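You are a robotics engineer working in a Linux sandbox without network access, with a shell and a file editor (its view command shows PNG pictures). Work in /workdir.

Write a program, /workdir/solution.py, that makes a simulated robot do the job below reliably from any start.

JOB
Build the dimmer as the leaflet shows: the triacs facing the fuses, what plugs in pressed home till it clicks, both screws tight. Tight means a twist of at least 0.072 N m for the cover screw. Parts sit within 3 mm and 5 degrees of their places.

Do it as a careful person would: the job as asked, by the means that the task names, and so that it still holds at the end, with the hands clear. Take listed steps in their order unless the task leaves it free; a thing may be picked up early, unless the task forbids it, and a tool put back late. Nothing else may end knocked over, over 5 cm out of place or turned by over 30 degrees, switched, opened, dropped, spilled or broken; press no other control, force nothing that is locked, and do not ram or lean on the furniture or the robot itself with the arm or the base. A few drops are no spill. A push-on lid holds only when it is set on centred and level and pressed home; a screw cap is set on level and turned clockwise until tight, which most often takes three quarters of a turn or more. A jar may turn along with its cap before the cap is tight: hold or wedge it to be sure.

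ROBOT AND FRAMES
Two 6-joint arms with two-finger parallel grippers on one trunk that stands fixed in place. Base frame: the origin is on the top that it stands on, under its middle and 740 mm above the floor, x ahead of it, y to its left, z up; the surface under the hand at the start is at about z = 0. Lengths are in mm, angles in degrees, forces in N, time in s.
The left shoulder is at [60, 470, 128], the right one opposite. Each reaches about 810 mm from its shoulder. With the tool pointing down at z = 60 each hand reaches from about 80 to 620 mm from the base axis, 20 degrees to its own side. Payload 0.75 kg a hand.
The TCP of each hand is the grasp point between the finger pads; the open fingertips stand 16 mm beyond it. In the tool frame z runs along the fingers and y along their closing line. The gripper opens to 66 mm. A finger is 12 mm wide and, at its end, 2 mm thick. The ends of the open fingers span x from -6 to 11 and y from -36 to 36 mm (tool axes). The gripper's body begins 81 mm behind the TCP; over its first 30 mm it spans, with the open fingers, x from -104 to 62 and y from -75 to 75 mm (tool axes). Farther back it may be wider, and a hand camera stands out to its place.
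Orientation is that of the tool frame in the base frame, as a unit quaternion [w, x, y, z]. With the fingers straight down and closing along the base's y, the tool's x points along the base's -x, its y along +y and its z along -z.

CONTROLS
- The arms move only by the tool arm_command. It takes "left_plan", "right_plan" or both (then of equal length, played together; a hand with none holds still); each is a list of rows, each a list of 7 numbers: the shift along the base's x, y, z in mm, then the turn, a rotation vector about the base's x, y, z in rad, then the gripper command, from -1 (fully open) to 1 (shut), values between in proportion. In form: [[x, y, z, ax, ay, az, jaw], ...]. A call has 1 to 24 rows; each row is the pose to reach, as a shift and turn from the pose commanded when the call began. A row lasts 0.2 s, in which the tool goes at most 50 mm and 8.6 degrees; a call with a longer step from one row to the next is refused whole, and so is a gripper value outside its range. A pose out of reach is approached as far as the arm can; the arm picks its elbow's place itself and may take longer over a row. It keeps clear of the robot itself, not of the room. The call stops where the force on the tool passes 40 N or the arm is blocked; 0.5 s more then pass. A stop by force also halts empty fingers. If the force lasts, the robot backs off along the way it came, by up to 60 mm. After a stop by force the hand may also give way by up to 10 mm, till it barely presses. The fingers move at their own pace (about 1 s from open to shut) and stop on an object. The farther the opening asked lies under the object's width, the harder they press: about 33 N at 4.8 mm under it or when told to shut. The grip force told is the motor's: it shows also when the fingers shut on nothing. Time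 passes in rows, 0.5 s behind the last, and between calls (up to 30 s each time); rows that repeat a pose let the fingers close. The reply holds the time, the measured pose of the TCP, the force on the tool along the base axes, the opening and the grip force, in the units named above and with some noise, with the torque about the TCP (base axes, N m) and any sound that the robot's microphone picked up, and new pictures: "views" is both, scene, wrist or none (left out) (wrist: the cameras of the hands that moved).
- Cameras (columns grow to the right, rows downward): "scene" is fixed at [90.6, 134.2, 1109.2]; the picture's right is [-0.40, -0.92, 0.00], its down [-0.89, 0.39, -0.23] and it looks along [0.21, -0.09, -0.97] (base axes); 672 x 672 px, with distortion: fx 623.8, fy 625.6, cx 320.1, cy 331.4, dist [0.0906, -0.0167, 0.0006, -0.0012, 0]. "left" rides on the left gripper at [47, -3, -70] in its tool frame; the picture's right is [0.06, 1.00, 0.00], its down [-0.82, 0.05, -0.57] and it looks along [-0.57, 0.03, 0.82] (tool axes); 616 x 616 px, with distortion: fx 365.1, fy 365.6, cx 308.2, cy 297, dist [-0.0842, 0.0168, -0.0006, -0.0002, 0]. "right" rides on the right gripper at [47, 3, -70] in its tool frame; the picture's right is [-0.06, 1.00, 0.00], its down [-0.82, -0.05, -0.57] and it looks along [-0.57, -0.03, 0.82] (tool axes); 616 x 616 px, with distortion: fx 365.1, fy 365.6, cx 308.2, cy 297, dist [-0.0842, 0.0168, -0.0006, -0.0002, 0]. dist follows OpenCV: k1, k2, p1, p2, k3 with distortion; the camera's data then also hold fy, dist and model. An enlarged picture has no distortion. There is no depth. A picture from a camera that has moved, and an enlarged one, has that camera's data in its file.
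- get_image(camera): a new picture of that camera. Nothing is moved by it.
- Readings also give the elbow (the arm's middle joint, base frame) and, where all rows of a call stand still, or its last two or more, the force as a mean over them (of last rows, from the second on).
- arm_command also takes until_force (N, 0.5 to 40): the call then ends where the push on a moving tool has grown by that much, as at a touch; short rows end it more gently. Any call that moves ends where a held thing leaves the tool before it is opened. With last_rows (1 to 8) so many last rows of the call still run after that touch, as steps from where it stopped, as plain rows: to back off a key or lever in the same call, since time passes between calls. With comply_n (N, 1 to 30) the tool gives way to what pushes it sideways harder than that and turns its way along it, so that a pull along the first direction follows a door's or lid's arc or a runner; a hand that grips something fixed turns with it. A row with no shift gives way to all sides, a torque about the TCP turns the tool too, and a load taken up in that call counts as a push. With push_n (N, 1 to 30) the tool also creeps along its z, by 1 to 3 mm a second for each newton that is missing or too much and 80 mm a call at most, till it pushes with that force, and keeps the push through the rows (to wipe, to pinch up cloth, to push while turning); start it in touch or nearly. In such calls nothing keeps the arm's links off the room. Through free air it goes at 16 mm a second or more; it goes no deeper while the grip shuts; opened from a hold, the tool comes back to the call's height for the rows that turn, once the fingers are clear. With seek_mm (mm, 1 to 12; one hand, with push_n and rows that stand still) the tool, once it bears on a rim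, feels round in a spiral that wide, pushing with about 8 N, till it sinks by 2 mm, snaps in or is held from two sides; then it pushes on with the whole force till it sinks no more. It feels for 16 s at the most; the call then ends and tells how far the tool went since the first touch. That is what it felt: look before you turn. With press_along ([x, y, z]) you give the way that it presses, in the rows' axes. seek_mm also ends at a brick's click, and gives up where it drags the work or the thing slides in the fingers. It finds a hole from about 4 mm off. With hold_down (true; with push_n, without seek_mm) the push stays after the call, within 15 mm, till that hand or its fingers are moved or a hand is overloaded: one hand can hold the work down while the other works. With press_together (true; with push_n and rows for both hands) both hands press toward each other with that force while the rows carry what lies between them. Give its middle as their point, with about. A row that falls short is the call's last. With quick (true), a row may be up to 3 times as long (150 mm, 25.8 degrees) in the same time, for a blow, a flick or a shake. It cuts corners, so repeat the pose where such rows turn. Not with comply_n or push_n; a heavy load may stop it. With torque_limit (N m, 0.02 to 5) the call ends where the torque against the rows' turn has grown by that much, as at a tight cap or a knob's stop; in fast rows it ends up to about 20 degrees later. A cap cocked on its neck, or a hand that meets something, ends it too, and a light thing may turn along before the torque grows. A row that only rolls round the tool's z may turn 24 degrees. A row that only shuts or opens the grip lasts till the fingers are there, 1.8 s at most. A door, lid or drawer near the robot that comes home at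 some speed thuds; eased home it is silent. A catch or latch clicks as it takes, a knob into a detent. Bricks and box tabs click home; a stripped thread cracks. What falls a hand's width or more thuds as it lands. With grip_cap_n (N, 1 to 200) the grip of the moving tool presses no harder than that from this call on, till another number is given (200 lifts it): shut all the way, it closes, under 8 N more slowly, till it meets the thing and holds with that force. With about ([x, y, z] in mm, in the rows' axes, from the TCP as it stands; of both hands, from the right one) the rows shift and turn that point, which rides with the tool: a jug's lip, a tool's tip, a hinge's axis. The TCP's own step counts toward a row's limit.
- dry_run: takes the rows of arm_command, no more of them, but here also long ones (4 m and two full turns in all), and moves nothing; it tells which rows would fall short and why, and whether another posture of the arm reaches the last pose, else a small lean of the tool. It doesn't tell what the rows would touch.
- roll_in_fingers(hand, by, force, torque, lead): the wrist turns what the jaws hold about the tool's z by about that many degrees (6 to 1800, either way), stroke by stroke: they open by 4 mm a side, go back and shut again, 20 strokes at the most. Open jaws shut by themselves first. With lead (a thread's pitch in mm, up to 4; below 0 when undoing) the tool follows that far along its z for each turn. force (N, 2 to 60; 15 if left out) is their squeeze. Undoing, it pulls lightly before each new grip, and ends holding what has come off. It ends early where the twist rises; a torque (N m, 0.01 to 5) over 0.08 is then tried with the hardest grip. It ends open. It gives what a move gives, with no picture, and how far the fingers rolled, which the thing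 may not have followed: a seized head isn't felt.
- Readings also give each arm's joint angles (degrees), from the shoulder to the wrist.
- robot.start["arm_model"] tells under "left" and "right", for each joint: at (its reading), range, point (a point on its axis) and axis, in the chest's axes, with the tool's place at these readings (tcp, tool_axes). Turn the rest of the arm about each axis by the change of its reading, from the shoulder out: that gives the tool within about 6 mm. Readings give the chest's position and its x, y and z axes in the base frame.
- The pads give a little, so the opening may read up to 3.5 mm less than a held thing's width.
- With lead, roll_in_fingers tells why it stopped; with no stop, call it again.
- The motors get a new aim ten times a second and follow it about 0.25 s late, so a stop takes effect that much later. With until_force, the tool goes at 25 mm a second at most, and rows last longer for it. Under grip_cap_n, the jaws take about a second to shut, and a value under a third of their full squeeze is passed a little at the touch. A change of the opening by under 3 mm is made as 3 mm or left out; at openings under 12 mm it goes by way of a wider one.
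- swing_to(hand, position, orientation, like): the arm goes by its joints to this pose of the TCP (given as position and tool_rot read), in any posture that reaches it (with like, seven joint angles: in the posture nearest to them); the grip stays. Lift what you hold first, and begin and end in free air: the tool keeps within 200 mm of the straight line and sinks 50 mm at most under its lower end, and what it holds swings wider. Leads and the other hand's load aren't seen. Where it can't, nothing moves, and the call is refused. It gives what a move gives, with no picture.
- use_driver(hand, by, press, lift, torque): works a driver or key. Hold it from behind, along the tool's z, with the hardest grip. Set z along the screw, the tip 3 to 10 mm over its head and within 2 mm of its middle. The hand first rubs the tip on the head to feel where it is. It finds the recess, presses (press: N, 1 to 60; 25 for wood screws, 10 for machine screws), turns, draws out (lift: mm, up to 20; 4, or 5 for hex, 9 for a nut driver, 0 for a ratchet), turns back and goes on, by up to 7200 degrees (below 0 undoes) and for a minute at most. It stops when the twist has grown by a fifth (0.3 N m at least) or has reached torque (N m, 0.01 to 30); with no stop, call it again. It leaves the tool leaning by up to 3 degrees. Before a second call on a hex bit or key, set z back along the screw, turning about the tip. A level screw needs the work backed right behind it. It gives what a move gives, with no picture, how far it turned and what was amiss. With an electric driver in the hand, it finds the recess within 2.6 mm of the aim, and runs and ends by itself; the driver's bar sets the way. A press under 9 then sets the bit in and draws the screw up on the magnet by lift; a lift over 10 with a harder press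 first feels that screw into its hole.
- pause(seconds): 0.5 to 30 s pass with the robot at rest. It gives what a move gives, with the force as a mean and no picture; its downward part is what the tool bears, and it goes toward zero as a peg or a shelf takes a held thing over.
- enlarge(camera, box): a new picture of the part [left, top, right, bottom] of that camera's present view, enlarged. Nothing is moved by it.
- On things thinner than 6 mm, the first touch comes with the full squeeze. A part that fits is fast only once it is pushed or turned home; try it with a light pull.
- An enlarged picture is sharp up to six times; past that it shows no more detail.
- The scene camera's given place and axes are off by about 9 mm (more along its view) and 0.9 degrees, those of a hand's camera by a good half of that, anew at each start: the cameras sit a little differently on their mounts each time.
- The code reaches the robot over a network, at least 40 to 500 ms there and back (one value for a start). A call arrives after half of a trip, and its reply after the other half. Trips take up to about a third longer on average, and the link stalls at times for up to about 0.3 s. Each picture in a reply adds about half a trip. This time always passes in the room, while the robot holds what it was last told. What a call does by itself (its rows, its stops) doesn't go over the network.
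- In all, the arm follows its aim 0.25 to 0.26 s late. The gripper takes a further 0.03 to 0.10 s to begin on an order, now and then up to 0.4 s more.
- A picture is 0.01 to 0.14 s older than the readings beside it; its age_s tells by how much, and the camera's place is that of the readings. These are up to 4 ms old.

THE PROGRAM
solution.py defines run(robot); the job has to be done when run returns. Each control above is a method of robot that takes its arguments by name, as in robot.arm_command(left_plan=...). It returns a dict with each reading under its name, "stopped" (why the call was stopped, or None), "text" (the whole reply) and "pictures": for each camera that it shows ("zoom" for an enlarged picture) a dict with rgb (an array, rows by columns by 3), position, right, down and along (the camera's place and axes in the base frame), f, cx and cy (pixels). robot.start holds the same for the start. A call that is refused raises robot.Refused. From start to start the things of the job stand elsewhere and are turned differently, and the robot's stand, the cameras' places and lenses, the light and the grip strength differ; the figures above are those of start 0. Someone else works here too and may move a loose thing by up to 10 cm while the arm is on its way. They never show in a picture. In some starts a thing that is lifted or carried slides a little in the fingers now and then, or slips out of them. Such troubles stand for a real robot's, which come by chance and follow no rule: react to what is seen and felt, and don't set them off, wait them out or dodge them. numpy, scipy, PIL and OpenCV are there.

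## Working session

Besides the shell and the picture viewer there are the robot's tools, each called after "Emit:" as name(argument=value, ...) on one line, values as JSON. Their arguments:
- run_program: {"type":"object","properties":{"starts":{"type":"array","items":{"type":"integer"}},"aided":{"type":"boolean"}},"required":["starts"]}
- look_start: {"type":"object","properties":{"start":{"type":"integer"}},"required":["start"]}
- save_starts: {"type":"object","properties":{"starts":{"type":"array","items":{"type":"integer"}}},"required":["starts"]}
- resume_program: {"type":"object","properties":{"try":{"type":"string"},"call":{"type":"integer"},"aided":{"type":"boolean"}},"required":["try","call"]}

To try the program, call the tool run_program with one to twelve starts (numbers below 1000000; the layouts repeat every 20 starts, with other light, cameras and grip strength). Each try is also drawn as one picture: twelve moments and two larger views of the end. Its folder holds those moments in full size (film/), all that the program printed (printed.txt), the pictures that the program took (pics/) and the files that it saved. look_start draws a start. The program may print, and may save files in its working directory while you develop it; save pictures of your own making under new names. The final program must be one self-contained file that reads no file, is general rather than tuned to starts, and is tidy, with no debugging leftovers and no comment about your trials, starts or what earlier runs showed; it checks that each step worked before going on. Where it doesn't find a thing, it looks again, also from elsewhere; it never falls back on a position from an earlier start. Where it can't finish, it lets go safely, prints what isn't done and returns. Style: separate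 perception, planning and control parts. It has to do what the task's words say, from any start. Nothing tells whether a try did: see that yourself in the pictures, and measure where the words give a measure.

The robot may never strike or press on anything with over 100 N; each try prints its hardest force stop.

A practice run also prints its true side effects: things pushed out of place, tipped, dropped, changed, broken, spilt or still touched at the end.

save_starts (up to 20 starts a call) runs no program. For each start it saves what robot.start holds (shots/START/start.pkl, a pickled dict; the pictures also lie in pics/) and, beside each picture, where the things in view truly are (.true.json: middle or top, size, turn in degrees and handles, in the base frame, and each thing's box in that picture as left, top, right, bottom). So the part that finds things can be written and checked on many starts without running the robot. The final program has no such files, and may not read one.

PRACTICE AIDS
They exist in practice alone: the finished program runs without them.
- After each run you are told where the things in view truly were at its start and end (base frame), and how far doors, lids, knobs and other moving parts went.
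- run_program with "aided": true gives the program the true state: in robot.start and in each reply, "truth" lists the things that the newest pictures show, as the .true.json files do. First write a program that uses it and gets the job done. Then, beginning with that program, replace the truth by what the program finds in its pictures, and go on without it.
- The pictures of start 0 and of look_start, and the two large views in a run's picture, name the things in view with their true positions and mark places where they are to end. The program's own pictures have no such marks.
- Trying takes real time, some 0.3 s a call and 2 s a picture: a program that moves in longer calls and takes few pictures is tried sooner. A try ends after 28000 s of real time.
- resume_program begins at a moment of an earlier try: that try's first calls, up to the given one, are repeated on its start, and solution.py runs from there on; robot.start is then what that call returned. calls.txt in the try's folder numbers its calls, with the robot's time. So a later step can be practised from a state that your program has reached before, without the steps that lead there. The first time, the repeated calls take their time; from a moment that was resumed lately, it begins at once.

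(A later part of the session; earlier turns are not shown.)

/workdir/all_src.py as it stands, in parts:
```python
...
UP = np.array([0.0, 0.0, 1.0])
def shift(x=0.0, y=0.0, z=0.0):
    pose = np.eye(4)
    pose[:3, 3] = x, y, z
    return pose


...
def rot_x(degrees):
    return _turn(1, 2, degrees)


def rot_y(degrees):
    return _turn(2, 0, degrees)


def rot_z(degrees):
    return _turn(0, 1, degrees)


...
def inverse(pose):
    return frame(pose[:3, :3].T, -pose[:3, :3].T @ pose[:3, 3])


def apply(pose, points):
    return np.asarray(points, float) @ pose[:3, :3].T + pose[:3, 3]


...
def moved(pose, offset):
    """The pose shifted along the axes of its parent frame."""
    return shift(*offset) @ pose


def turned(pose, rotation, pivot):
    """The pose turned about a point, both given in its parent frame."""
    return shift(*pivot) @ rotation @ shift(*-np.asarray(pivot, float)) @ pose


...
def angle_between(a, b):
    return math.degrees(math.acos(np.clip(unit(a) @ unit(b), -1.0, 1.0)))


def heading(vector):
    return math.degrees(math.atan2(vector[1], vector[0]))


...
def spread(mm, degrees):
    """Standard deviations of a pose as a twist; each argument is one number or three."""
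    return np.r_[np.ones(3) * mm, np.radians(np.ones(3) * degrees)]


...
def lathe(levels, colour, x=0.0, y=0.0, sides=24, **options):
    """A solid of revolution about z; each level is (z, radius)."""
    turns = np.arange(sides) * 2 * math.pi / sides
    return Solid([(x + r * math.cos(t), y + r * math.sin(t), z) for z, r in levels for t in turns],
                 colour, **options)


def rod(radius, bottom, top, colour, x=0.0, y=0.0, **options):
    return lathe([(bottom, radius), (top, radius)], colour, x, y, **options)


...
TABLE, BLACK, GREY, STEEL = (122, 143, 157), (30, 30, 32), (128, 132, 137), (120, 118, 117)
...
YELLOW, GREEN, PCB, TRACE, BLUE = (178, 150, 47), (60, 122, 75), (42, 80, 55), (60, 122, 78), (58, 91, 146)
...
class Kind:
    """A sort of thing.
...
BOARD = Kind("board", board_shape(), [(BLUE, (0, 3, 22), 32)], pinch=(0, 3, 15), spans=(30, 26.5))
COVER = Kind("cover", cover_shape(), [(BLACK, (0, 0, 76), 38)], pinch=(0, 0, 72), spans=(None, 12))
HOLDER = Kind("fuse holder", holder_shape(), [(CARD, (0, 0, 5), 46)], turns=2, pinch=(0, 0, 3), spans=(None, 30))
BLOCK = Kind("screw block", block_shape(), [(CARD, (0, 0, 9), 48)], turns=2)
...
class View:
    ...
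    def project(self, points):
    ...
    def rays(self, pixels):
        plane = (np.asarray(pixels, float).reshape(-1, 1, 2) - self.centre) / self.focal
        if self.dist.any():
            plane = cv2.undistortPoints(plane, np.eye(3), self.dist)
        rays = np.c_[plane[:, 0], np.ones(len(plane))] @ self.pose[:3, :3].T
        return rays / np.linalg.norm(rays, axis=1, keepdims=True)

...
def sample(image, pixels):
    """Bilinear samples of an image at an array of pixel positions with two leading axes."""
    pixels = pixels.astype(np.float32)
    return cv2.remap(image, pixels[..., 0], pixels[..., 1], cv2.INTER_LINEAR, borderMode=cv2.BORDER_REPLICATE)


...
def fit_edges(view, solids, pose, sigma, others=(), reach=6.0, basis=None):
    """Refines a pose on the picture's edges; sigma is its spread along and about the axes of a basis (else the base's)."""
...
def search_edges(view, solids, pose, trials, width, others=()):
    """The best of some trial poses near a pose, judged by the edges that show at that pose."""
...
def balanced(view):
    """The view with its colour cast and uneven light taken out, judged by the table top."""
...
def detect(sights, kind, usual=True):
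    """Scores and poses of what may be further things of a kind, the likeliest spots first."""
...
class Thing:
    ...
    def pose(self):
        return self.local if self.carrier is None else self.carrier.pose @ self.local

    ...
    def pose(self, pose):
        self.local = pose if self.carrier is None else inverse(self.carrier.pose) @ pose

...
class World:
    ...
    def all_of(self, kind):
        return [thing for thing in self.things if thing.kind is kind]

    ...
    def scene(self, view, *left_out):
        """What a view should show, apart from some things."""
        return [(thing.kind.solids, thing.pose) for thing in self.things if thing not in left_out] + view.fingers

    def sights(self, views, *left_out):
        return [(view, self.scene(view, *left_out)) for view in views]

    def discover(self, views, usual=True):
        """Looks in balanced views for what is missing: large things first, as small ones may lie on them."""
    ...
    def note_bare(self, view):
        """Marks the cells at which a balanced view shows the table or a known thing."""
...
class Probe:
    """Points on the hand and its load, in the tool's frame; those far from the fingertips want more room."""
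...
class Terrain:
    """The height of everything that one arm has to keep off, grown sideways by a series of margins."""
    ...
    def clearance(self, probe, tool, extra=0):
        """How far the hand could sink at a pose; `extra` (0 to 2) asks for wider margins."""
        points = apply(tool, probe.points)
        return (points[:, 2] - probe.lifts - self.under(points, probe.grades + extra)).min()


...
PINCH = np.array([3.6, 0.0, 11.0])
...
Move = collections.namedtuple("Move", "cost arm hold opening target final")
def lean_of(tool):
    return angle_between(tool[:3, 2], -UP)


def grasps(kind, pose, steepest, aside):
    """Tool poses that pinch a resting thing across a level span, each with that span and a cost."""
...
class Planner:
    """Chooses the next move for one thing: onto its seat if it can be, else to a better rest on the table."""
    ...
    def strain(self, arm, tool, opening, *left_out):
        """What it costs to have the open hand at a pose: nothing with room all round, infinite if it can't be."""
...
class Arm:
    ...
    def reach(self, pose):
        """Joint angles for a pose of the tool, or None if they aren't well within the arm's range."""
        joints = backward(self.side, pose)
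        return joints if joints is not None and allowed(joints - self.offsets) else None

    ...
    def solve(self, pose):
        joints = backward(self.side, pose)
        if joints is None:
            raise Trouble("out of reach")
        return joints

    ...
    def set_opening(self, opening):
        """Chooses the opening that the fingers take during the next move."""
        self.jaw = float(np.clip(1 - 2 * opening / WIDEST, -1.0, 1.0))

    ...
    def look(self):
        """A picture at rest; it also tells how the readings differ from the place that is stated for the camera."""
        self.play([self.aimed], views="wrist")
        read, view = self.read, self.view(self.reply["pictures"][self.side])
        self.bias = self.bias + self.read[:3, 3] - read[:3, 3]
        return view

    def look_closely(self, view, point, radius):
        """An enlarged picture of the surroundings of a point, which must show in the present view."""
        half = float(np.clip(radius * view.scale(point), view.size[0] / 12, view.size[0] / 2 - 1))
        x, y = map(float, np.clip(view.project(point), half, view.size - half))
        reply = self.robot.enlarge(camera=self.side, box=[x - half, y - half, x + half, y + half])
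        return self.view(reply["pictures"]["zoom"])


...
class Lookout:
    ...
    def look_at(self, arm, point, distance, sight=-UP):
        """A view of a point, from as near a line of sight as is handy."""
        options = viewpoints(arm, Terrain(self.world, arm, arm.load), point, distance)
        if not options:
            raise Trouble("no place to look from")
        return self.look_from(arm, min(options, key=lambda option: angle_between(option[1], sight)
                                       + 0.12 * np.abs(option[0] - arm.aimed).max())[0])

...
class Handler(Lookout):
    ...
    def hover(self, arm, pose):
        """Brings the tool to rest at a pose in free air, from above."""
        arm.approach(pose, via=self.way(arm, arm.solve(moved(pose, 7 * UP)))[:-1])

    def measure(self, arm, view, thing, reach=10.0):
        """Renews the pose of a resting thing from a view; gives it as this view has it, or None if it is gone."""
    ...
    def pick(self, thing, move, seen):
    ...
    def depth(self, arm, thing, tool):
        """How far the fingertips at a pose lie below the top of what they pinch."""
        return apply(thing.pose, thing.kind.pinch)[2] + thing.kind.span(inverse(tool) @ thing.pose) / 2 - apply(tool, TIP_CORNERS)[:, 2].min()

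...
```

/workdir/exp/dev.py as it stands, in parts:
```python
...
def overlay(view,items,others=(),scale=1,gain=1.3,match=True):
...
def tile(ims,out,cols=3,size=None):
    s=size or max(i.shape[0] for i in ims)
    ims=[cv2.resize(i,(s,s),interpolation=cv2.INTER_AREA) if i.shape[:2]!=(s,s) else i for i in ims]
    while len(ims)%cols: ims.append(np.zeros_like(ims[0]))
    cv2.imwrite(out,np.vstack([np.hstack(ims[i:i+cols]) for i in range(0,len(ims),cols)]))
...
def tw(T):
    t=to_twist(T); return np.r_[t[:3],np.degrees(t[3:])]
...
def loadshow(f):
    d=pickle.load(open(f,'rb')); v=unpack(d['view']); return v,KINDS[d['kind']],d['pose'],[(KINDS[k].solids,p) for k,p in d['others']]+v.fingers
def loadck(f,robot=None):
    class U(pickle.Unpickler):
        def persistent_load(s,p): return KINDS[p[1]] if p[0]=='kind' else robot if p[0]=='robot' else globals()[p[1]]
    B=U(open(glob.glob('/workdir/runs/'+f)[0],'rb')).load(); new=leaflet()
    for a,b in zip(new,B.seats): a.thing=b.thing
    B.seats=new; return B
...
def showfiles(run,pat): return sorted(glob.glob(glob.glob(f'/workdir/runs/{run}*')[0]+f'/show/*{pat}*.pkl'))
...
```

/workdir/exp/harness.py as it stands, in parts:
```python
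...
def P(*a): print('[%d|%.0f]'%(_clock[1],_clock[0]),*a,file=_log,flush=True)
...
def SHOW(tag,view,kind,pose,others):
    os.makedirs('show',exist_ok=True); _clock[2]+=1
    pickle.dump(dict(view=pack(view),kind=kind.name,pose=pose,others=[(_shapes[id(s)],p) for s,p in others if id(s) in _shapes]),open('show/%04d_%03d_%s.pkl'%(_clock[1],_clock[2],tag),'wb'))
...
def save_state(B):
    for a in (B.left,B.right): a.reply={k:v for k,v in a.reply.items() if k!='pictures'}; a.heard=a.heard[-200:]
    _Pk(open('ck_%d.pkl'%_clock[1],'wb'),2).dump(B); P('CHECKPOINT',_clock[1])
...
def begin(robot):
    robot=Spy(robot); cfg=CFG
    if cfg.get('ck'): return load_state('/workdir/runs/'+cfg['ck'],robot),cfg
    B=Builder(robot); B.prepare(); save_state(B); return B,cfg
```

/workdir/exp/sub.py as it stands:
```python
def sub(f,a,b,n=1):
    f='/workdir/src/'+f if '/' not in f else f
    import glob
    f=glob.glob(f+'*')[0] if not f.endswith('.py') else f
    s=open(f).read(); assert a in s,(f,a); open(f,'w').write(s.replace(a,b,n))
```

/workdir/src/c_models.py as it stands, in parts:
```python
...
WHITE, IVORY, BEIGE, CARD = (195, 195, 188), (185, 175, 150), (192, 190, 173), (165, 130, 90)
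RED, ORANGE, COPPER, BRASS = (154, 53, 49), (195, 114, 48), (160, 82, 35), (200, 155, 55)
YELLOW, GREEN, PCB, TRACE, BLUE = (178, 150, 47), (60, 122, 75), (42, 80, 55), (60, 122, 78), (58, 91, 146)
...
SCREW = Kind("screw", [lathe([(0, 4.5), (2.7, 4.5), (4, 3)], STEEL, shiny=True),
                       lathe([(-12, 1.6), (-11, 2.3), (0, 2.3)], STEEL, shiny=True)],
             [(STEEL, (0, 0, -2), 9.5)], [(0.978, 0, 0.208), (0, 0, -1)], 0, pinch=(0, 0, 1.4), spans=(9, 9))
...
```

View /tmp/a.png

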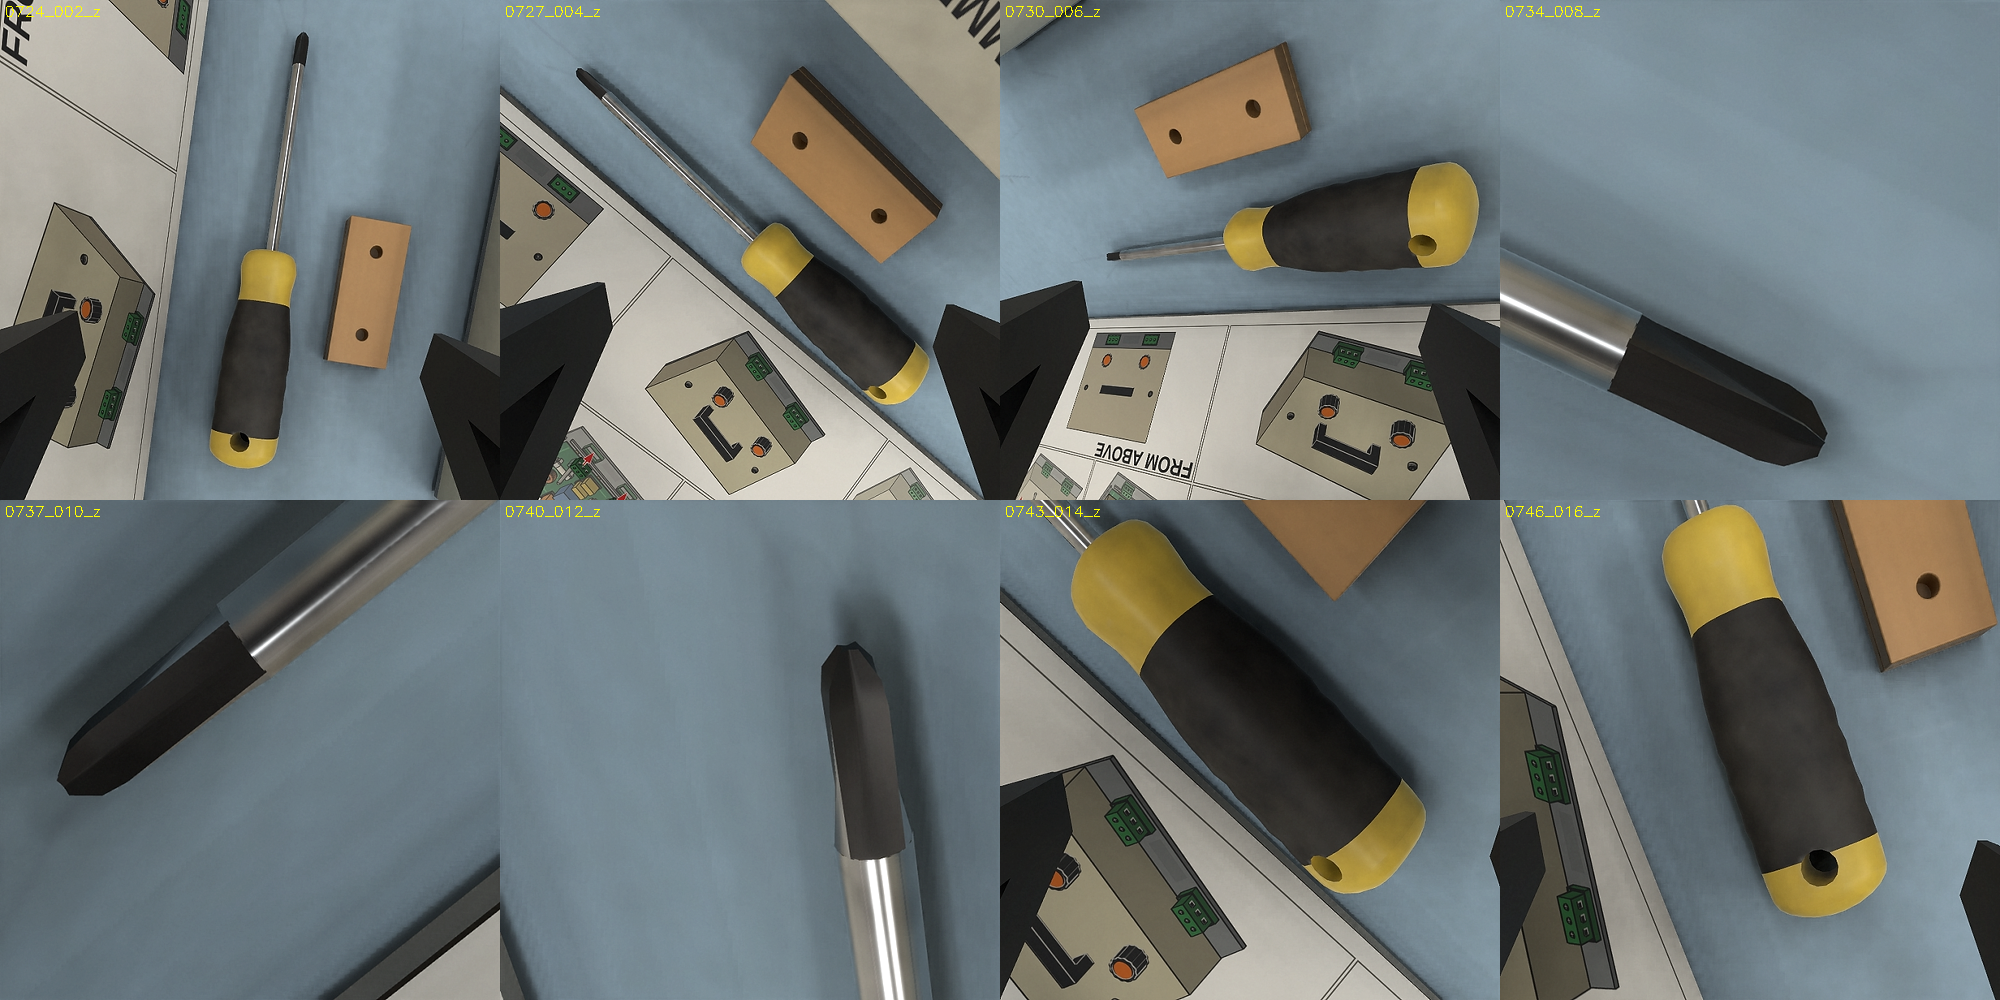

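```bash
cd /workdir && cat > exp/t_drv.py <<'E'
from dev import *
fs=showfiles('039','_z')
def rect(v,x0,x1,y0,y1,s,z=15.5):
    Y,X=np.meshgrid(np.arange(y1,y0,-1/s),np.arange(x1,x0,-1/s))
    im=sample(v.rgb,v.project(np.dstack([X,Y,X*0+z])))[:,:,::-1].copy()
    im=np.clip(im*1.4,0,255).astype(np.uint8)
    for y in range(int(y0//10*10),int(y1),10): cv2.line(im,(int((y1-y)*s),0),(int((y1-y)*s),12),(0,0,255)); cv2.putText(im,str(y),(int((y1-y)*s)-10,24),0,0.4,(0,0,255))
    for x in range(int(x0//5*5),int(x1),5): cv2.line(im,(0,int((x1-x)*s)),(12,int((x1-x)*s)),(0,0,255)); cv2.putText(im,str(x),(14,int((x1-x)*s)+4),0,0.35,(0,0,255))
    return im
a=rect(loadshow(fs[0])[0],525,570,95,312,8); b=rect(loadshow(fs[7])[0],525,570,95,312,8)
c=np.hstack([rect(loadshow(fs[k])[0],539,555,96,124,20) for k in (3,4,5)])
c=cv2.copyMakeBorder(c,0,0,0,a.shape[1]-c.shape[1],0)
cv2.imwrite('/tmp/a.png',np.vstack([a,b,c]))
v=balanced(loadshow(fs[0])[0])
for p in ((547,295,28),(547,215,27),(547,255,30),(547,160,18),(547,108,18)): print(p,sample(v.rgb,v.project(np.array([[p]],float))))
E
./py exp/t_drv.py
```

```text
(547, 295, 28) [[[200 174  75]]]
(547, 215, 27) [[[194 167  71]]]
(547, 255, 30) [[[58 56 52]]]
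(547, 160, 18) [[[107 126 138]]]
(547, 108, 18) [[[122 144 157]]]
```

View /tmp/a.png

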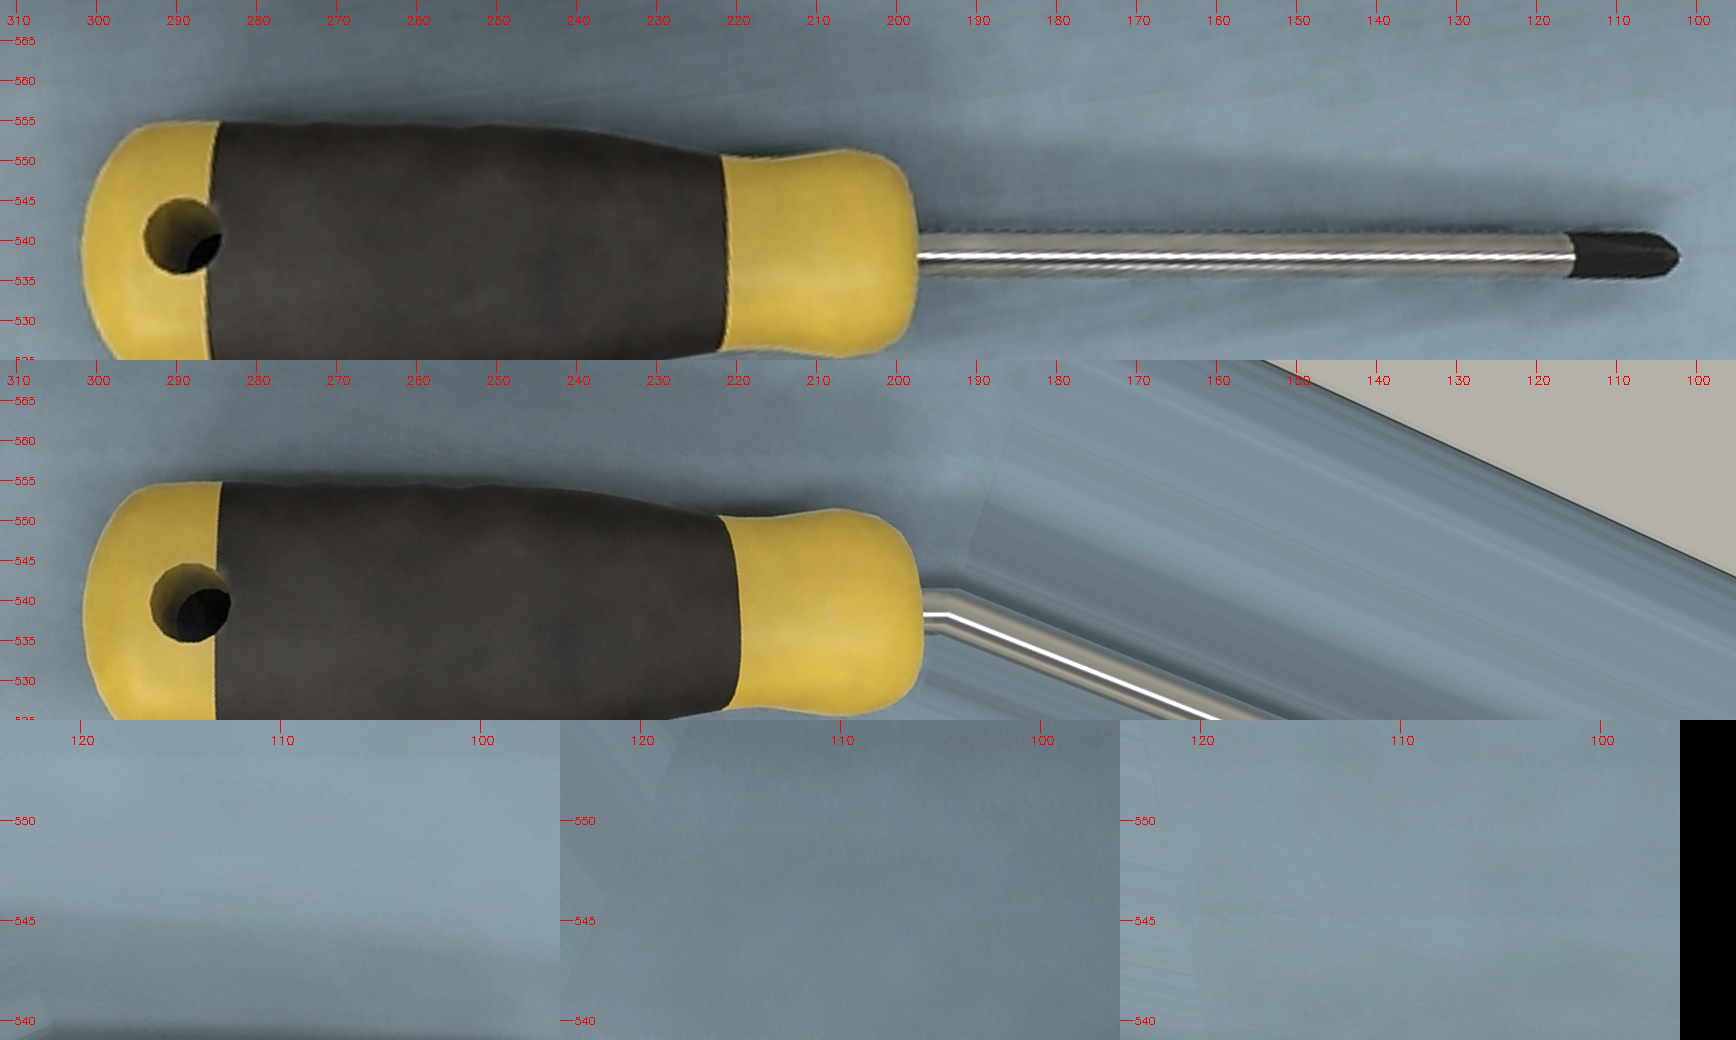

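```bash
cd /workdir && cat > exp/t_drv2.py <<'E'
from dev import *
B=loadck('039*/ck_746.pkl')
for t in B.world.things: print(t.kind.name,t.pose[:3,3],round(heading(t.pose[:3,0]),1))
print(B.left.offsets,tw(B.left.calibration.mount),B.left.bias)
fs=showfiles('039','_z')
def tri(obs):
    A=np.zeros((3,3));b=np.zeros(3)
    for k,px in obs:
        v=loadshow(fs[k])[0]; r=v.rays(np.array(px)*v.size.max()/500)[0]; M=np.eye(3)-np.outer(r,r); A+=M;b+=M@v.pose[:3,3]
    return np.linalg.solve(A,b)
print('tip',tri([(3,(326,443)),(4,(59,288)),(5,(353,142))]))
print('tip',tri([(0,(303,32)),(1,(77,69)),(2,(107,257))]))
print('hole',tri([(0,(376,252)),(1,(299,140)),(2,(175,136))]),tri([(0,(362,334)),(1,(379,216)),(2,(253,108))]))
print('hang',tri([(0,(240,441)),(2,(421,245)),(6,(325,368)),(7,(319,368))]))
E
./py exp/t_drv2.py
```

```text
base [360.89 210.14  -0.  ] -90.4
screw block [488.21 209.11   0.01] 89.6
cover [361.32 210.39   8.  ] -90.2
board [359.85 209.53  15.  ] -90.4
fuse holder [322.89 452.48   0.01] 6.5
fuse [337.49 162.71  25.61] -0.4
fuse [338.22 256.7   25.59] -0.4
terminal block [274.3 257.7  18.5] -90.4
triac [406.22 256.18  33.59] -90.4
terminal block [273.69 163.7   18.51] -90.4
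relay [405.85 209.18  30.6 ] -90.4
triac [405.49 162.18  33.6 ] -90.4
capacitor [309.86 209.92  26.6 ] -90.4
knob [287.8   54.34   8.99] -10.0
knob [270.74 -37.09   8.99] 0.0
capacitor [331.86 209.75  26.6 ] 89.6
choke [372.22 256.44  23.09] 67.1
choke [371.49 162.44  23.11] 22.1
screw [361.62 290.4   65.98] -150.2
screw [388.54 338.52   4.44] 75.1
[ 0.05  0.13 -0.17 -1.84  2.06 -1.32] [-0.07  0.03 10.45  0.16  0.55 -0.38] [-0.31  0.72 -0.43]
tip [536.66  95.06   4.2 ]
tip [537.58  95.15   3.65]
hole [488.03 189.59   9.72] [488.27 229.71  10.08]
hang [541.21 285.5   31.11]
```

```bash
cd /workdir && cat exp/bundle.py | head -60; cat exp/sub.py; cat exp/t_plan.py
```

```text
import sys; sys.path.insert(0,'/workdir/exp')
from dev import *
def bundle(build,P,free,views,poses,others=None,iters=4,reach=4,prior=None,verbose=True):
    """joint fit of params and per-view poses; build(P)->solids with constant topology"""
    P=dict(P); poses=list(poses)
    for it in range(iters):
        S=build(P); A=np.zeros((len(free),)*2); b=np.zeros(len(free)); qs=[]
        Sd=[build({**P,k:P[k]+0.02}) for k in free]
        allv=np.vstack([s.points for s in S]); dv=[np.vstack([s.points for s in S2])-allv for S2 in Sd]
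        E=np.vstack([s.edges for s in S if s.fit]); 
        own=np.concatenate([[i]*len(s.edges) for i,s in enumerate(S) if s.fit]); off0=np.r_[0,np.cumsum([len(s.points) for s in S])]
        i0=np.array([off0[o]+np.linalg.norm(S[o].points-e[:3],axis=1).argmin() for e,o in zip(E,own)])
        i1=np.array([off0[o]+np.linalg.norm(S[o].points-e[3:6],axis=1).argmin() for e,o in zip(E,own)])
        for k,v in enumerate(views):
            ot=others[k] if others else ()
            sig=prior if prior is not None else spread(20,10)
            f=fit_edges(v,S,poses[k],sig,ot,reach=reach); poses[k]=f.pose; qs.append(f.quality)
            o=Outline(v,S,f.pose,ot,limit=1500)
            if len(o.points)<20: continue
            px,n,off,found=o.match(v,f.pose,reach)
            d=E[:,3:6]-E[:,:3]; L2=(d*d).sum(1)
            t=np.clip(((o.points[:,None]-E[None,:,:3])*d).sum(-1)/L2,0,1)
            dist=np.linalg.norm(E[None,:,:3]+t[...,None]*d-o.points[:,None],axis=-1); e=dist.argmin(1); t=t[np.arange(len(e)),e][:,None]
            J=np.stack([((v.project(apply(f.pose,o.points+D[i0[e]]*(1-t)+D[i1[e]]*t))-px)*n).sum(1)/0.02 for D in dv],1)
            hs=[0.01]*3+[1e-4]*3
            K=np.stack([((v.project(apply(f.pose@from_twist(r),o.points))-px)*n).sum(1) for r in np.diag(hs)],1)/hs
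            w=found/(1+(off/(reach*(0.6 if it<iters/2 else 0.25)))**2)**2
            KK=K.T@(K*w[:,None])+np.diag(1/sig**2); JK=J.T@(K*w[:,None])
            A+=J.T@(J*w[:,None])-JK@np.linalg.solve(KK,JK.T); b+=J.T@(w*off)-JK@np.linalg.solve(KK,K.T@(w*off))
        dp=np.linalg.solve(A+np.eye(len(free))*2,b)
        for k,x in zip(free,dp): P[k]+=x
    if verbose: print('q',np.array(qs)); print({k:(round(float(P[k]),2),round(float(s),2)) for k,s in zip(free,np.sqrt(np.diag(np.linalg.inv(A+np.eye(len(free))*1e-3)))*3)})
    return P,poses
def socket(x,y,a,b,z,h,t,c,col):
    out=[]
    for s in (-1,1):
        prof=[(0,0),(t,0),(t,h),(t-0.3,h),(0,h-c)]
        out.append(Solid([(x+e*(a/2+t),y+s*(b/2+u),z+w) for u,w in prof for e in(-1,1)],col))
        out.append(Solid([(x+s*(a/2+u),y+e*(b/2+t),z+w) for u,w in prof for e in(-1,1)],col))
    return out
def finger(F,opening):
    out=[]
    for s in (-1,1):
        pts=[]
        for d in (0,52):
            for x in (F['x0']-F['xa']*d/55,F['x1']+F['xb']*d/55):
                for y in (F['y0']+F['ya']*d/55,F['y1']+F['yb']*d/55): pts.append((x,s*(opening/2+y),F['z']-d))
        out.append(Solid(pts,(38,38,38)))
        out.append(Solid([(x,s*(opening/2+y),z) for z in (-34,-81) for x in (-24,27) for y in (3,26)],(38,38,38),fit=False))
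    return out
F0=dict(x0=-2.6,x1=9.4,xa=19,xb=14,y0=0,y1=2,ya=4.4,yb=22,z=16)
def toolpose(r,side): return frame(qm(r[side+'_tool_rot']),r[side+'_position'])
F1=dict(x0=-2.6,x1=7.4,xa=18.55,xb=12.27,y0=0,y1=1.5,ya=5.4,yb=24,z=16)
GREY=(128,126,128);BRASS=(200,155,55);GREEN=(60,135,75)
B0=dict(w=196,yb=72,yf=-100,t=3,sx=60,sy=55,sr=4,sh=11,px=80,pr=5,ph=58,fr=7,fh=11,tx=47,ty=-86,ta=30.6,tb=14.6,th=6,tt=2,tc=2)
def base(P):
    S=[box(P['w'],P['yb']-P['yf'],0,P['t'],GREY,0,(P['yb']+P['yf'])/2)]
    for s in (-1,1):
        S+=[box(170,3,2,10,GREY,0,s*67.5,fit=False),box(3,120,2,10,GREY,s*93.5,0,fit=False)]
        S+=[lathe([(2,P['pr']),(P['ph']-1.5,P['pr']),(P['ph'],P['pr']-1.2)],BRASS,s*P['px']),rod(P['fr'],2,P['fh'],BRASS,s*P['px'])]
def sub(f,a,b,n=1):
    f='/workdir/src/'+f if '/' not in f else f
    import glob
    f=glob.glob(f+'*')[0] if not f.endswith('.py') else f
    s=open(f).read(); assert a in s,(f,a); open(f,'w').write(s.replace(a,b,n))
from dev import *
import time
for n in map(int,sys.argv[1:]):
    L=fake(n); W=loadworld(n,L.world); L.right.travel([PARKED]); L.left.travel([PARKED+(10,0,0,0,0,0)]); print('== layout',n)
    for seat in leaflet():
        carrier=W.all_of(seat.carrier)[0]; goal=carrier.pose@seat.pose
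        loose=[t for t in W.all_of(seat.kind) if t.carrier is None]
        if not loose: print('missing',seat.kind.name); continue
        th=loose[0]; out=[]; p0=th.pose[:2,3].round()
        for k in range(4):
            t=time.time()
            try: m=Planner(W,(L.left,L.right),th).next_move(seat,goal)
            except Trouble as e: out.append('FAIL %.0fs'%(time.time()-t)); break
            a,b=th.pose@inverse(m.hold),m.target@inverse(m.hold)
            out.append('%s c%.0f lean %.0f>%.0f %s %.1fs'%(m.arm.side[0],m.cost,lean_of(a),lean_of(b),'seat' if m.final else m.target[:2,3].round(),time.time()-t))
            th.pose=m.target
            if m.final: break
        th.pose=goal; th.ride(carrier); print('%-9s'%seat.kind.name[:9],p0,' | '.join(out))
```

```bash
cd /workdir && cp -r src bak/src_2230 && cat > /tmp/ed.py <<'E'
from sub import sub
sub('c_','''FACES = (''','''def bit_shape():
    return [lathe([(-103, 0.8), (-100, 2.8), (-89, 2.9)], BLACK), rod(3, -89, -0.5, STEEL, shiny=True)]


def driver_shape():
    return [*bit_shape(), lathe([(-0.7, 6), (0.6, 9), (3.2, 11.4), (8, 12.5), (19, 11.7), (23.5, 11.9)], YELLOW),
            lathe([(23.5, 11.9), (32, 13.5), (42, 15), (52, 15.6), (87, 15.9)], (52, 50, 47)),
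            lathe([(87, 15.9), (92, 15.9), (97, 14.6), (100.5, 11.6), (103.3, 6)], YELLOW)]


FACES = (''')
sub('c_','''

def finger_shape(''','''DRIVER = Kind("screwdriver", driver_shape(), [((52, 50, 47), (0, 0, 56), 44)], [(0.997, 0, 0.076)], 0,
              pinch=(0, 0, 72), spans=(32, 32))


def finger_shape(''')
sub('h_','BLOCK: 1,','BLOCK: 1, DRIVER: 1,')
sub('h_','(BOARD, COVER, HOLDER, BLOCK)','(BOARD, COVER, HOLDER, BLOCK, DRIVER)')
E
./py /tmp/ed.py; cat > exp/t_drv3.py <<'E'
from dev import *
B=loadck('039*/ck_746.pkl'); W=B.world
vs=[loadshow(f)[0] for f in showfiles('039','_v')]; zs=[loadshow(f)[0] for f in showfiles('039','_z')]
import time; t=time.time()
found=list(detect(W.sights([balanced(v) for v in vs[:3]]),DRIVER)); print(time.time()-t)
for s,p in found: print(s,p[:3,3],p[:3,2],apply(p,(0,0,-103)))
pose=found[0][1]; ims=[]
for v in zs:
    f=fit_edges(v,DRIVER.solids,pose,spread(2,2),W.scene(v),8); print(f.quality,f.count,f.pose[:3,3],f.pose[:3,2],apply(f.pose,(0,0,-103)))
    ims.append(overlay(v,[(DRIVER.solids,f.pose)],W.scene(v),500/v.size.max()))
tile(ims,'/tmp/a.png',4,500)
E
./py exp/t_drv3.py
```

```text
0.33591127395629883
0.6312915885382755 [538.11 196.87  11.86] [0.01 1.   0.08] [536.88  94.18   4.01]
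0.5528455284552846 204 [537.6  198.     7.04] [0.01 1.   0.06] [536.83  95.19   0.76]
0.6933701657458563 251 [540.66 199.39   8.47] [0.02 1.   0.06] [538.44  96.57   2.73]
0.581081081081081 215 [536.49 201.    14.08] [-0.02  0.99  0.12] [538.71  98.82   1.3 ]
0.43621399176954734 106 [538.07 197.85  12.37] [0.02 1.   0.06] [536.32  95.08   5.73]
0.29385964912280704 67 [537.33 197.67  10.74] [-0.    1.    0.07] [537.75  94.94   3.28]
0.35294117647058826 96 [537.88 197.49  11.46] [0.01 1.   0.08] [536.81  94.83   3.15]
0.4094488188976378 208 [535.73 196.35  13.03] [0.01 1.   0.07] [534.81  93.58   6.3 ]
0.5429864253393665 240 [538.13 197.13  12.14] [0.01 1.   0.07] [537.24  94.42   4.45]
```

View /tmp/a.png

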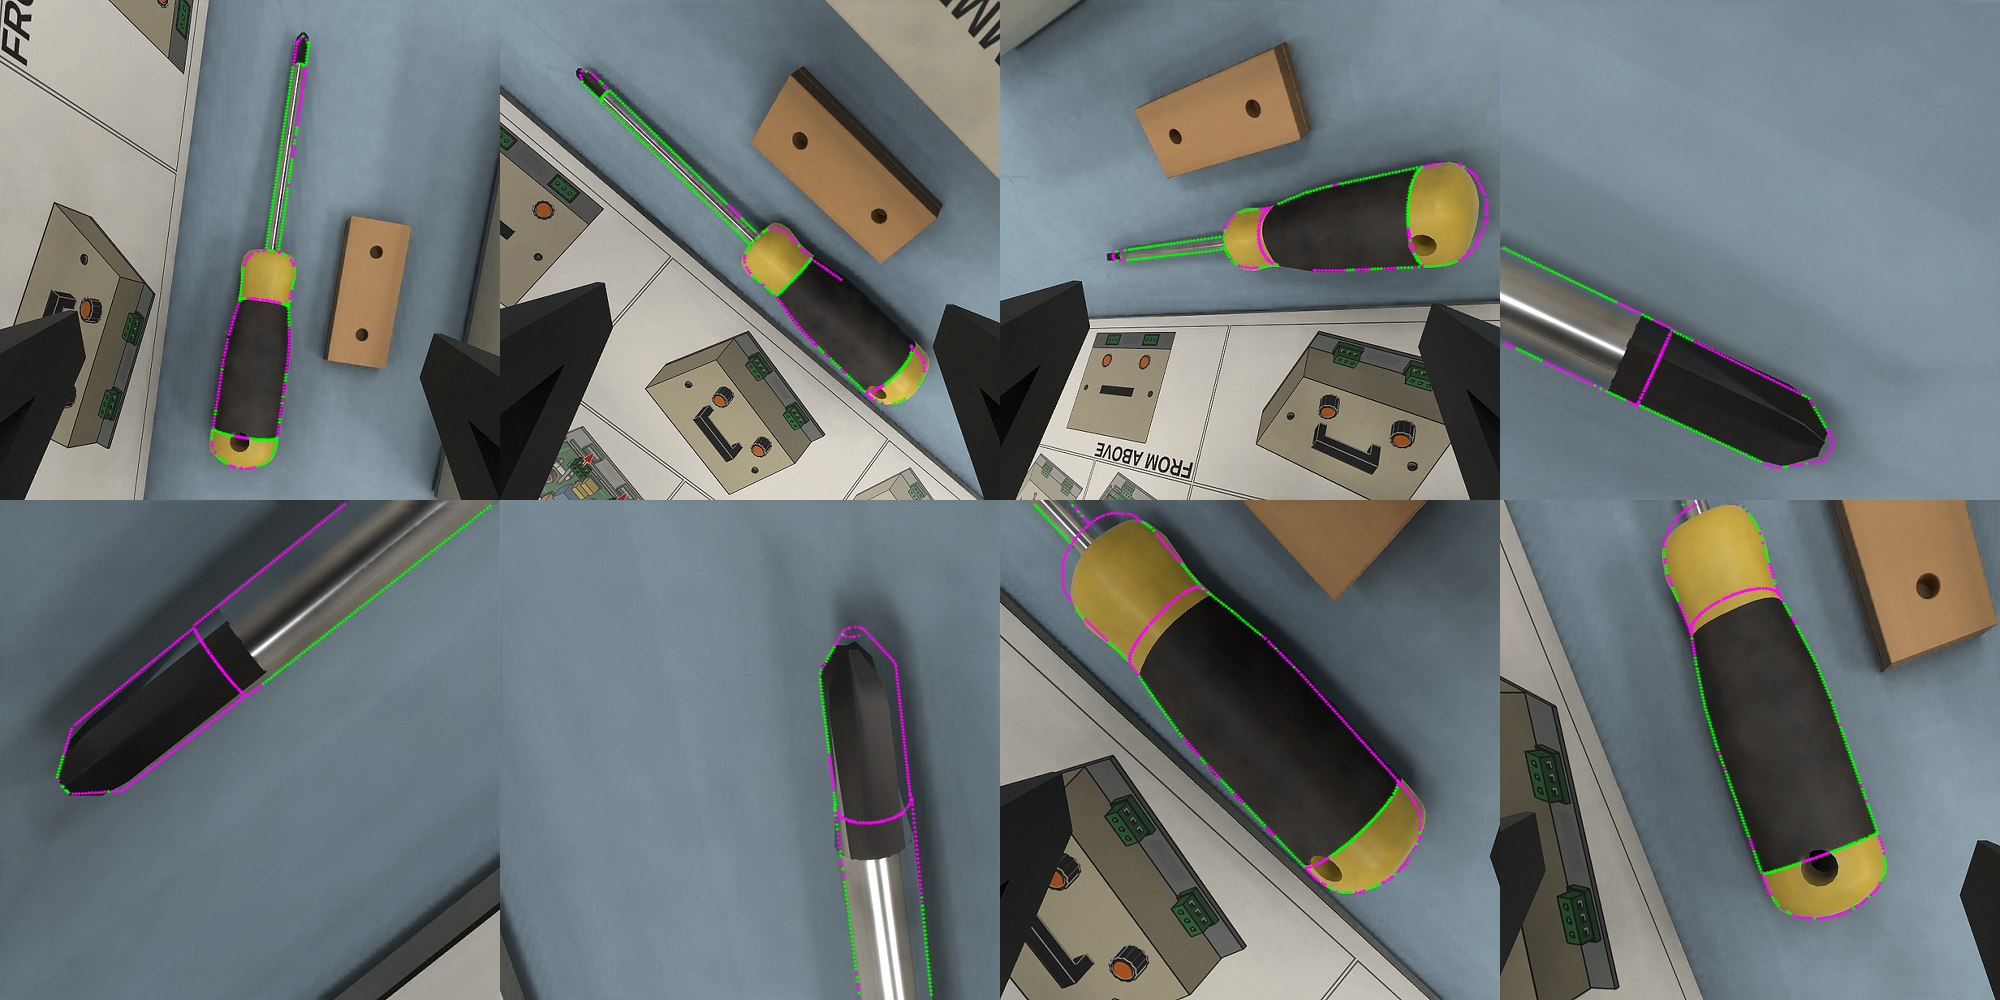

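```bash
cd /workdir && cat > /tmp/ed.py <<'E'
from sub import sub
s=open('/workdir/src/c_models.py').read()
a=s.index('def bit_shape'); b=s.index('FACES = (')
s=s[:a]+'''def driver_shape():
    return [lathe([(-102, 0.8), (-99, 2.7), (-86, 2.9)], BLACK), rod(3, -86, 2, STEEL, shiny=True),
            lathe([(1.8, 6), (3, 9), (5.6, 11.4), (10.5, 12.5), (25.5, 11.7)], YELLOW),
            lathe([(25.5, 11.7), (34, 13.4), (44, 14.9), (54, 15.5), (87, 15.8)], RUBBER),
            lathe([(87, 15.8), (92, 15.8), (96.5, 14.5), (100, 11.5), (102.5, 6)], YELLOW)]


'''+s[b:]
open('/workdir/src/c_models.py','w').write(s)
sub('c_','[((52, 50, 47), (0, 0, 56), 44)]','[(RUBBER, (0, 0, 56), 44)]')
sub('c_','RED, ORANGE, COPPER, BRASS = (154, 53, 49), (195, 114, 48), (160, 82, 35), (200, 155, 55)','RED, ORANGE, COPPER, BRASS, RUBBER = (154, 53, 49), (195, 114, 48), (160, 82, 35), (200, 155, 55), (52, 50, 47)')
E
./py /tmp/ed.py; ./py exp/t_drv3.py
cat > exp/e28.py <<'E'
TIP=np.array([0,0,-102.])
def zoom(B,arm,tag,p,r=16,kind=None,pose=None):
    v=arm.look(); z=arm.look_closely(v,p,r); SHOW(tag+'v',v,kind or SCREW,pose if pose is not None else shift(*p),[]); SHOW(tag+'z',z,kind or SCREW,pose if pose is not None else shift(*p),[]); return v,z
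def held(B,arm,tag):
    th=arm.load; v=arm.look(); basis=arm.pose@shift(*PINCH); oth=B.world.scene(v,th)
    trials=[basis@rot_y(a)@rot_x(b)@inverse(basis)@th.pose for a in np.arange(-12,12.1,0.5) for b in np.arange(-3,3.1,0.5)]
    pose,sc=search_edges(v,DRIVER.solids,th.pose,trials,2.0,oth)
    f=fit_edges(v,DRIVER.solids,pose,spread((2,0.5,2),(2,3,0.01)),oth,5,basis); th.pose=f.pose
    P(tag,round(sc,2),round(f.quality,2),'pinch in driver',apply(inverse(th.local),PINCH),'axis',th.local[:3,2],'gamma',round(angle_between(th.local[:3,2],-UP),1),'tip',apply(th.local,TIP),arm.opening)
    SHOW(tag,v,DRIVER,th.pose,oth); return v
def run(robot):
    try:
        B,cfg=begin(robot); arm=B.left; W=B.world
        v=balanced(B.look_at(arm,np.array([540,200,10.]),260)); W.discover([v]); d=W.all_of(DRIVER)[0]; P(d.pose)
        W.note_bare(v)
        pl=Planner(W,(arm,),d)
        best=None
        for tool,span,cost in grasps(DRIVER,d.pose,55,0):
            h=inverse(tool)@d.pose; s=pl.strain(arm,tool,46); P('grasp',round(lean_of(tool)),h[:3,2],s,arm.reach(tool))
            if s<99 and h[0,2]>0 and (best is None or h[2,2]<best[2,2]): best=h
        move=Move(0,arm,best,46,d.pose,False); tool=d.pose@inverse(best)
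        arm.set_opening(46); B.hover(arm,moved(tool,(B.depth(arm,d,tool)+18)*UP)); v=arm.look()
        seen=B.measure(arm,v,d); home=d.pose; B.pick(d,move,seen if seen is not None else d.pose)
        held(B,arm,'lifted'); save_state(B)
        T=Terrain(W,arm,d); opts=[]
        for s,az in itertools.product((-100,-50,0,50,100),range(0,360,15)):
            spot=apply(home,(0,0,s))*(1,1,0); pr=Probe(arm.opening)
            end=shift(*spot+1.0*UP)@rot_z(az)@rot_y(180-58)@shift(-PINCH[0],0,-PINCH[2]-174)
            start=turned(end,np.eye(4),(0,0,0)); start=moved(end,spot+3*UP-apply(end@d.local,TIP))
            j0,j1=arm.reach(start),arm.reach(end)
            if j0 is not None and j1 is not None: P('arc',s,az,j0,j1,T.clearance(pr,end,2),(end@d.local)[:3,2])
    except Exception: P(traceback.format_exc())
E
./res 039_start0 746 13 e28
```

```text
0.3563072681427002
0.6490746128445948 [537.73 196.98  11.67] [0.01 1.   0.08] [537.1   94.28   3.82]
0.7207446808510638 271 [537.96 196.8   11.56] [0.01 1.   0.08] [537.    94.11   3.59]
0.7356948228882834 270 [537.85 197.31  11.1 ] [0.   1.   0.07] [537.52  94.58   3.73]
0.6413043478260869 236 [535.54 200.52  16.2 ] [-0.01  0.99  0.1 ] [536.77  98.09   5.48]
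0.5180722891566265 129 [537.4 197.2  12.2] [0.01 1.   0.06] [536.49  94.39   6.01]
0.4177777777777778 94 [537.15 196.81  10.92] [-0.    1.    0.07] [537.44  94.08   3.51]
0.49814126394052044 134 [537.41 198.18  11.09] [0.   1.   0.08] [537.38  95.53   2.63]
0.3952569169960474 200 [537.13 197.    11.74] [0.01 1.   0.07] [535.67  94.24   4.79]
0.5641592920353983 255 [537.72 197.07  12.53] [0.01 1.   0.07] [536.29  94.35   4.97]
```

Emit:
resume_program(try="039_start0", call=746)

```text
start 0: the program ran to its end; ended at 1657 s after 11 calls; force stops 0; side effects: dim driver is still touched; picture: runs/040_start0/film.png
truly, at the start (base frame, mm): dimmer board middle [445.0, -14.0, 31.0], turned 86.0 degrees; ring choke middle [222.0, 264.0, 7.0], turned -60.0 degrees; ring choke middle [210.0, 330.0, 7.0], turned -109.0 degrees; dimmer cover middle [462.0, 466.0, 41.0], turned -88.0 degrees; cartridge fuse middle [310.0, 454.0, 11.0], turned -84.0 degrees; triac module middle [217.0, 506.0, 9.0], turned -43.0 degrees; yellow capacitor middle [203.0, 120.0, 6.0], turned 137.0 degrees; terminal block middle [150.0, 230.0, 7.0], turned 82.0 degrees; black knob middle [282.0, -33.0, 9.0], turned 52.0 degrees; cover screw middle [398.0, 347.0, 3.0], turned 127.0 degrees; cartridge fuse middle [354.0, 459.0, 11.0], turned -84.0 degrees; triac module middle [329.0, 383.0, 9.0], turned -122.0 degrees; yellow capacitor middle [495.0, 327.0, 6.0], turned -44.0 degrees; terminal block middle [126.0, 61.0, 7.0], turned -120.0 degrees; black knob middle [299.0, 58.0, 9.0], turned -83.0 degrees; cover screw middle [484.0, 275.0, 3.0], turned 21.0 degrees
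truly, at the end (base frame, mm): dimmer board middle [369.0, 215.0, 47.0], turned -90.0 degrees; dimmer cover middle [370.0, 215.0, 49.0], turned -90.0 degrees; terminal block middle [283.0, 262.0, 19.0], turned -90.0 degrees; black knob middle [282.0, -33.0, 9.0], turned 52.0 degrees; cover screw middle [398.0, 347.0, 3.0], turned 127.0 degrees; terminal block middle [283.0, 168.0, 19.0], turned 90.0 degrees; black knob middle [299.0, 58.0, 9.0], turned -83.0 degrees; cover screw middle [370.0, 295.0, 57.0], turned 170.0 degrees; cross screwdriver middle [547.0, 204.0, 29.0], turned -89.0 degrees; screw rack middle [497.0, 215.0, 6.0], turned -90.0 degrees; leaflet middle [689.0, 215.0, 133.0], turned -90.0 degrees; dimmer chassis middle [356.0, 215.0, 29.0], turned -90.0 degrees; fuse rest middle [331.0, 458.0, 5.0], turned -83.0 degrees; triac test rig middle [375.0, -500.0, 30.0], turned -90.0 degrees; green plug middle [280.0, -343.0, 6.0], turned -90.0 degrees; green lead middle [378.0, -324.0, 3.0]
```

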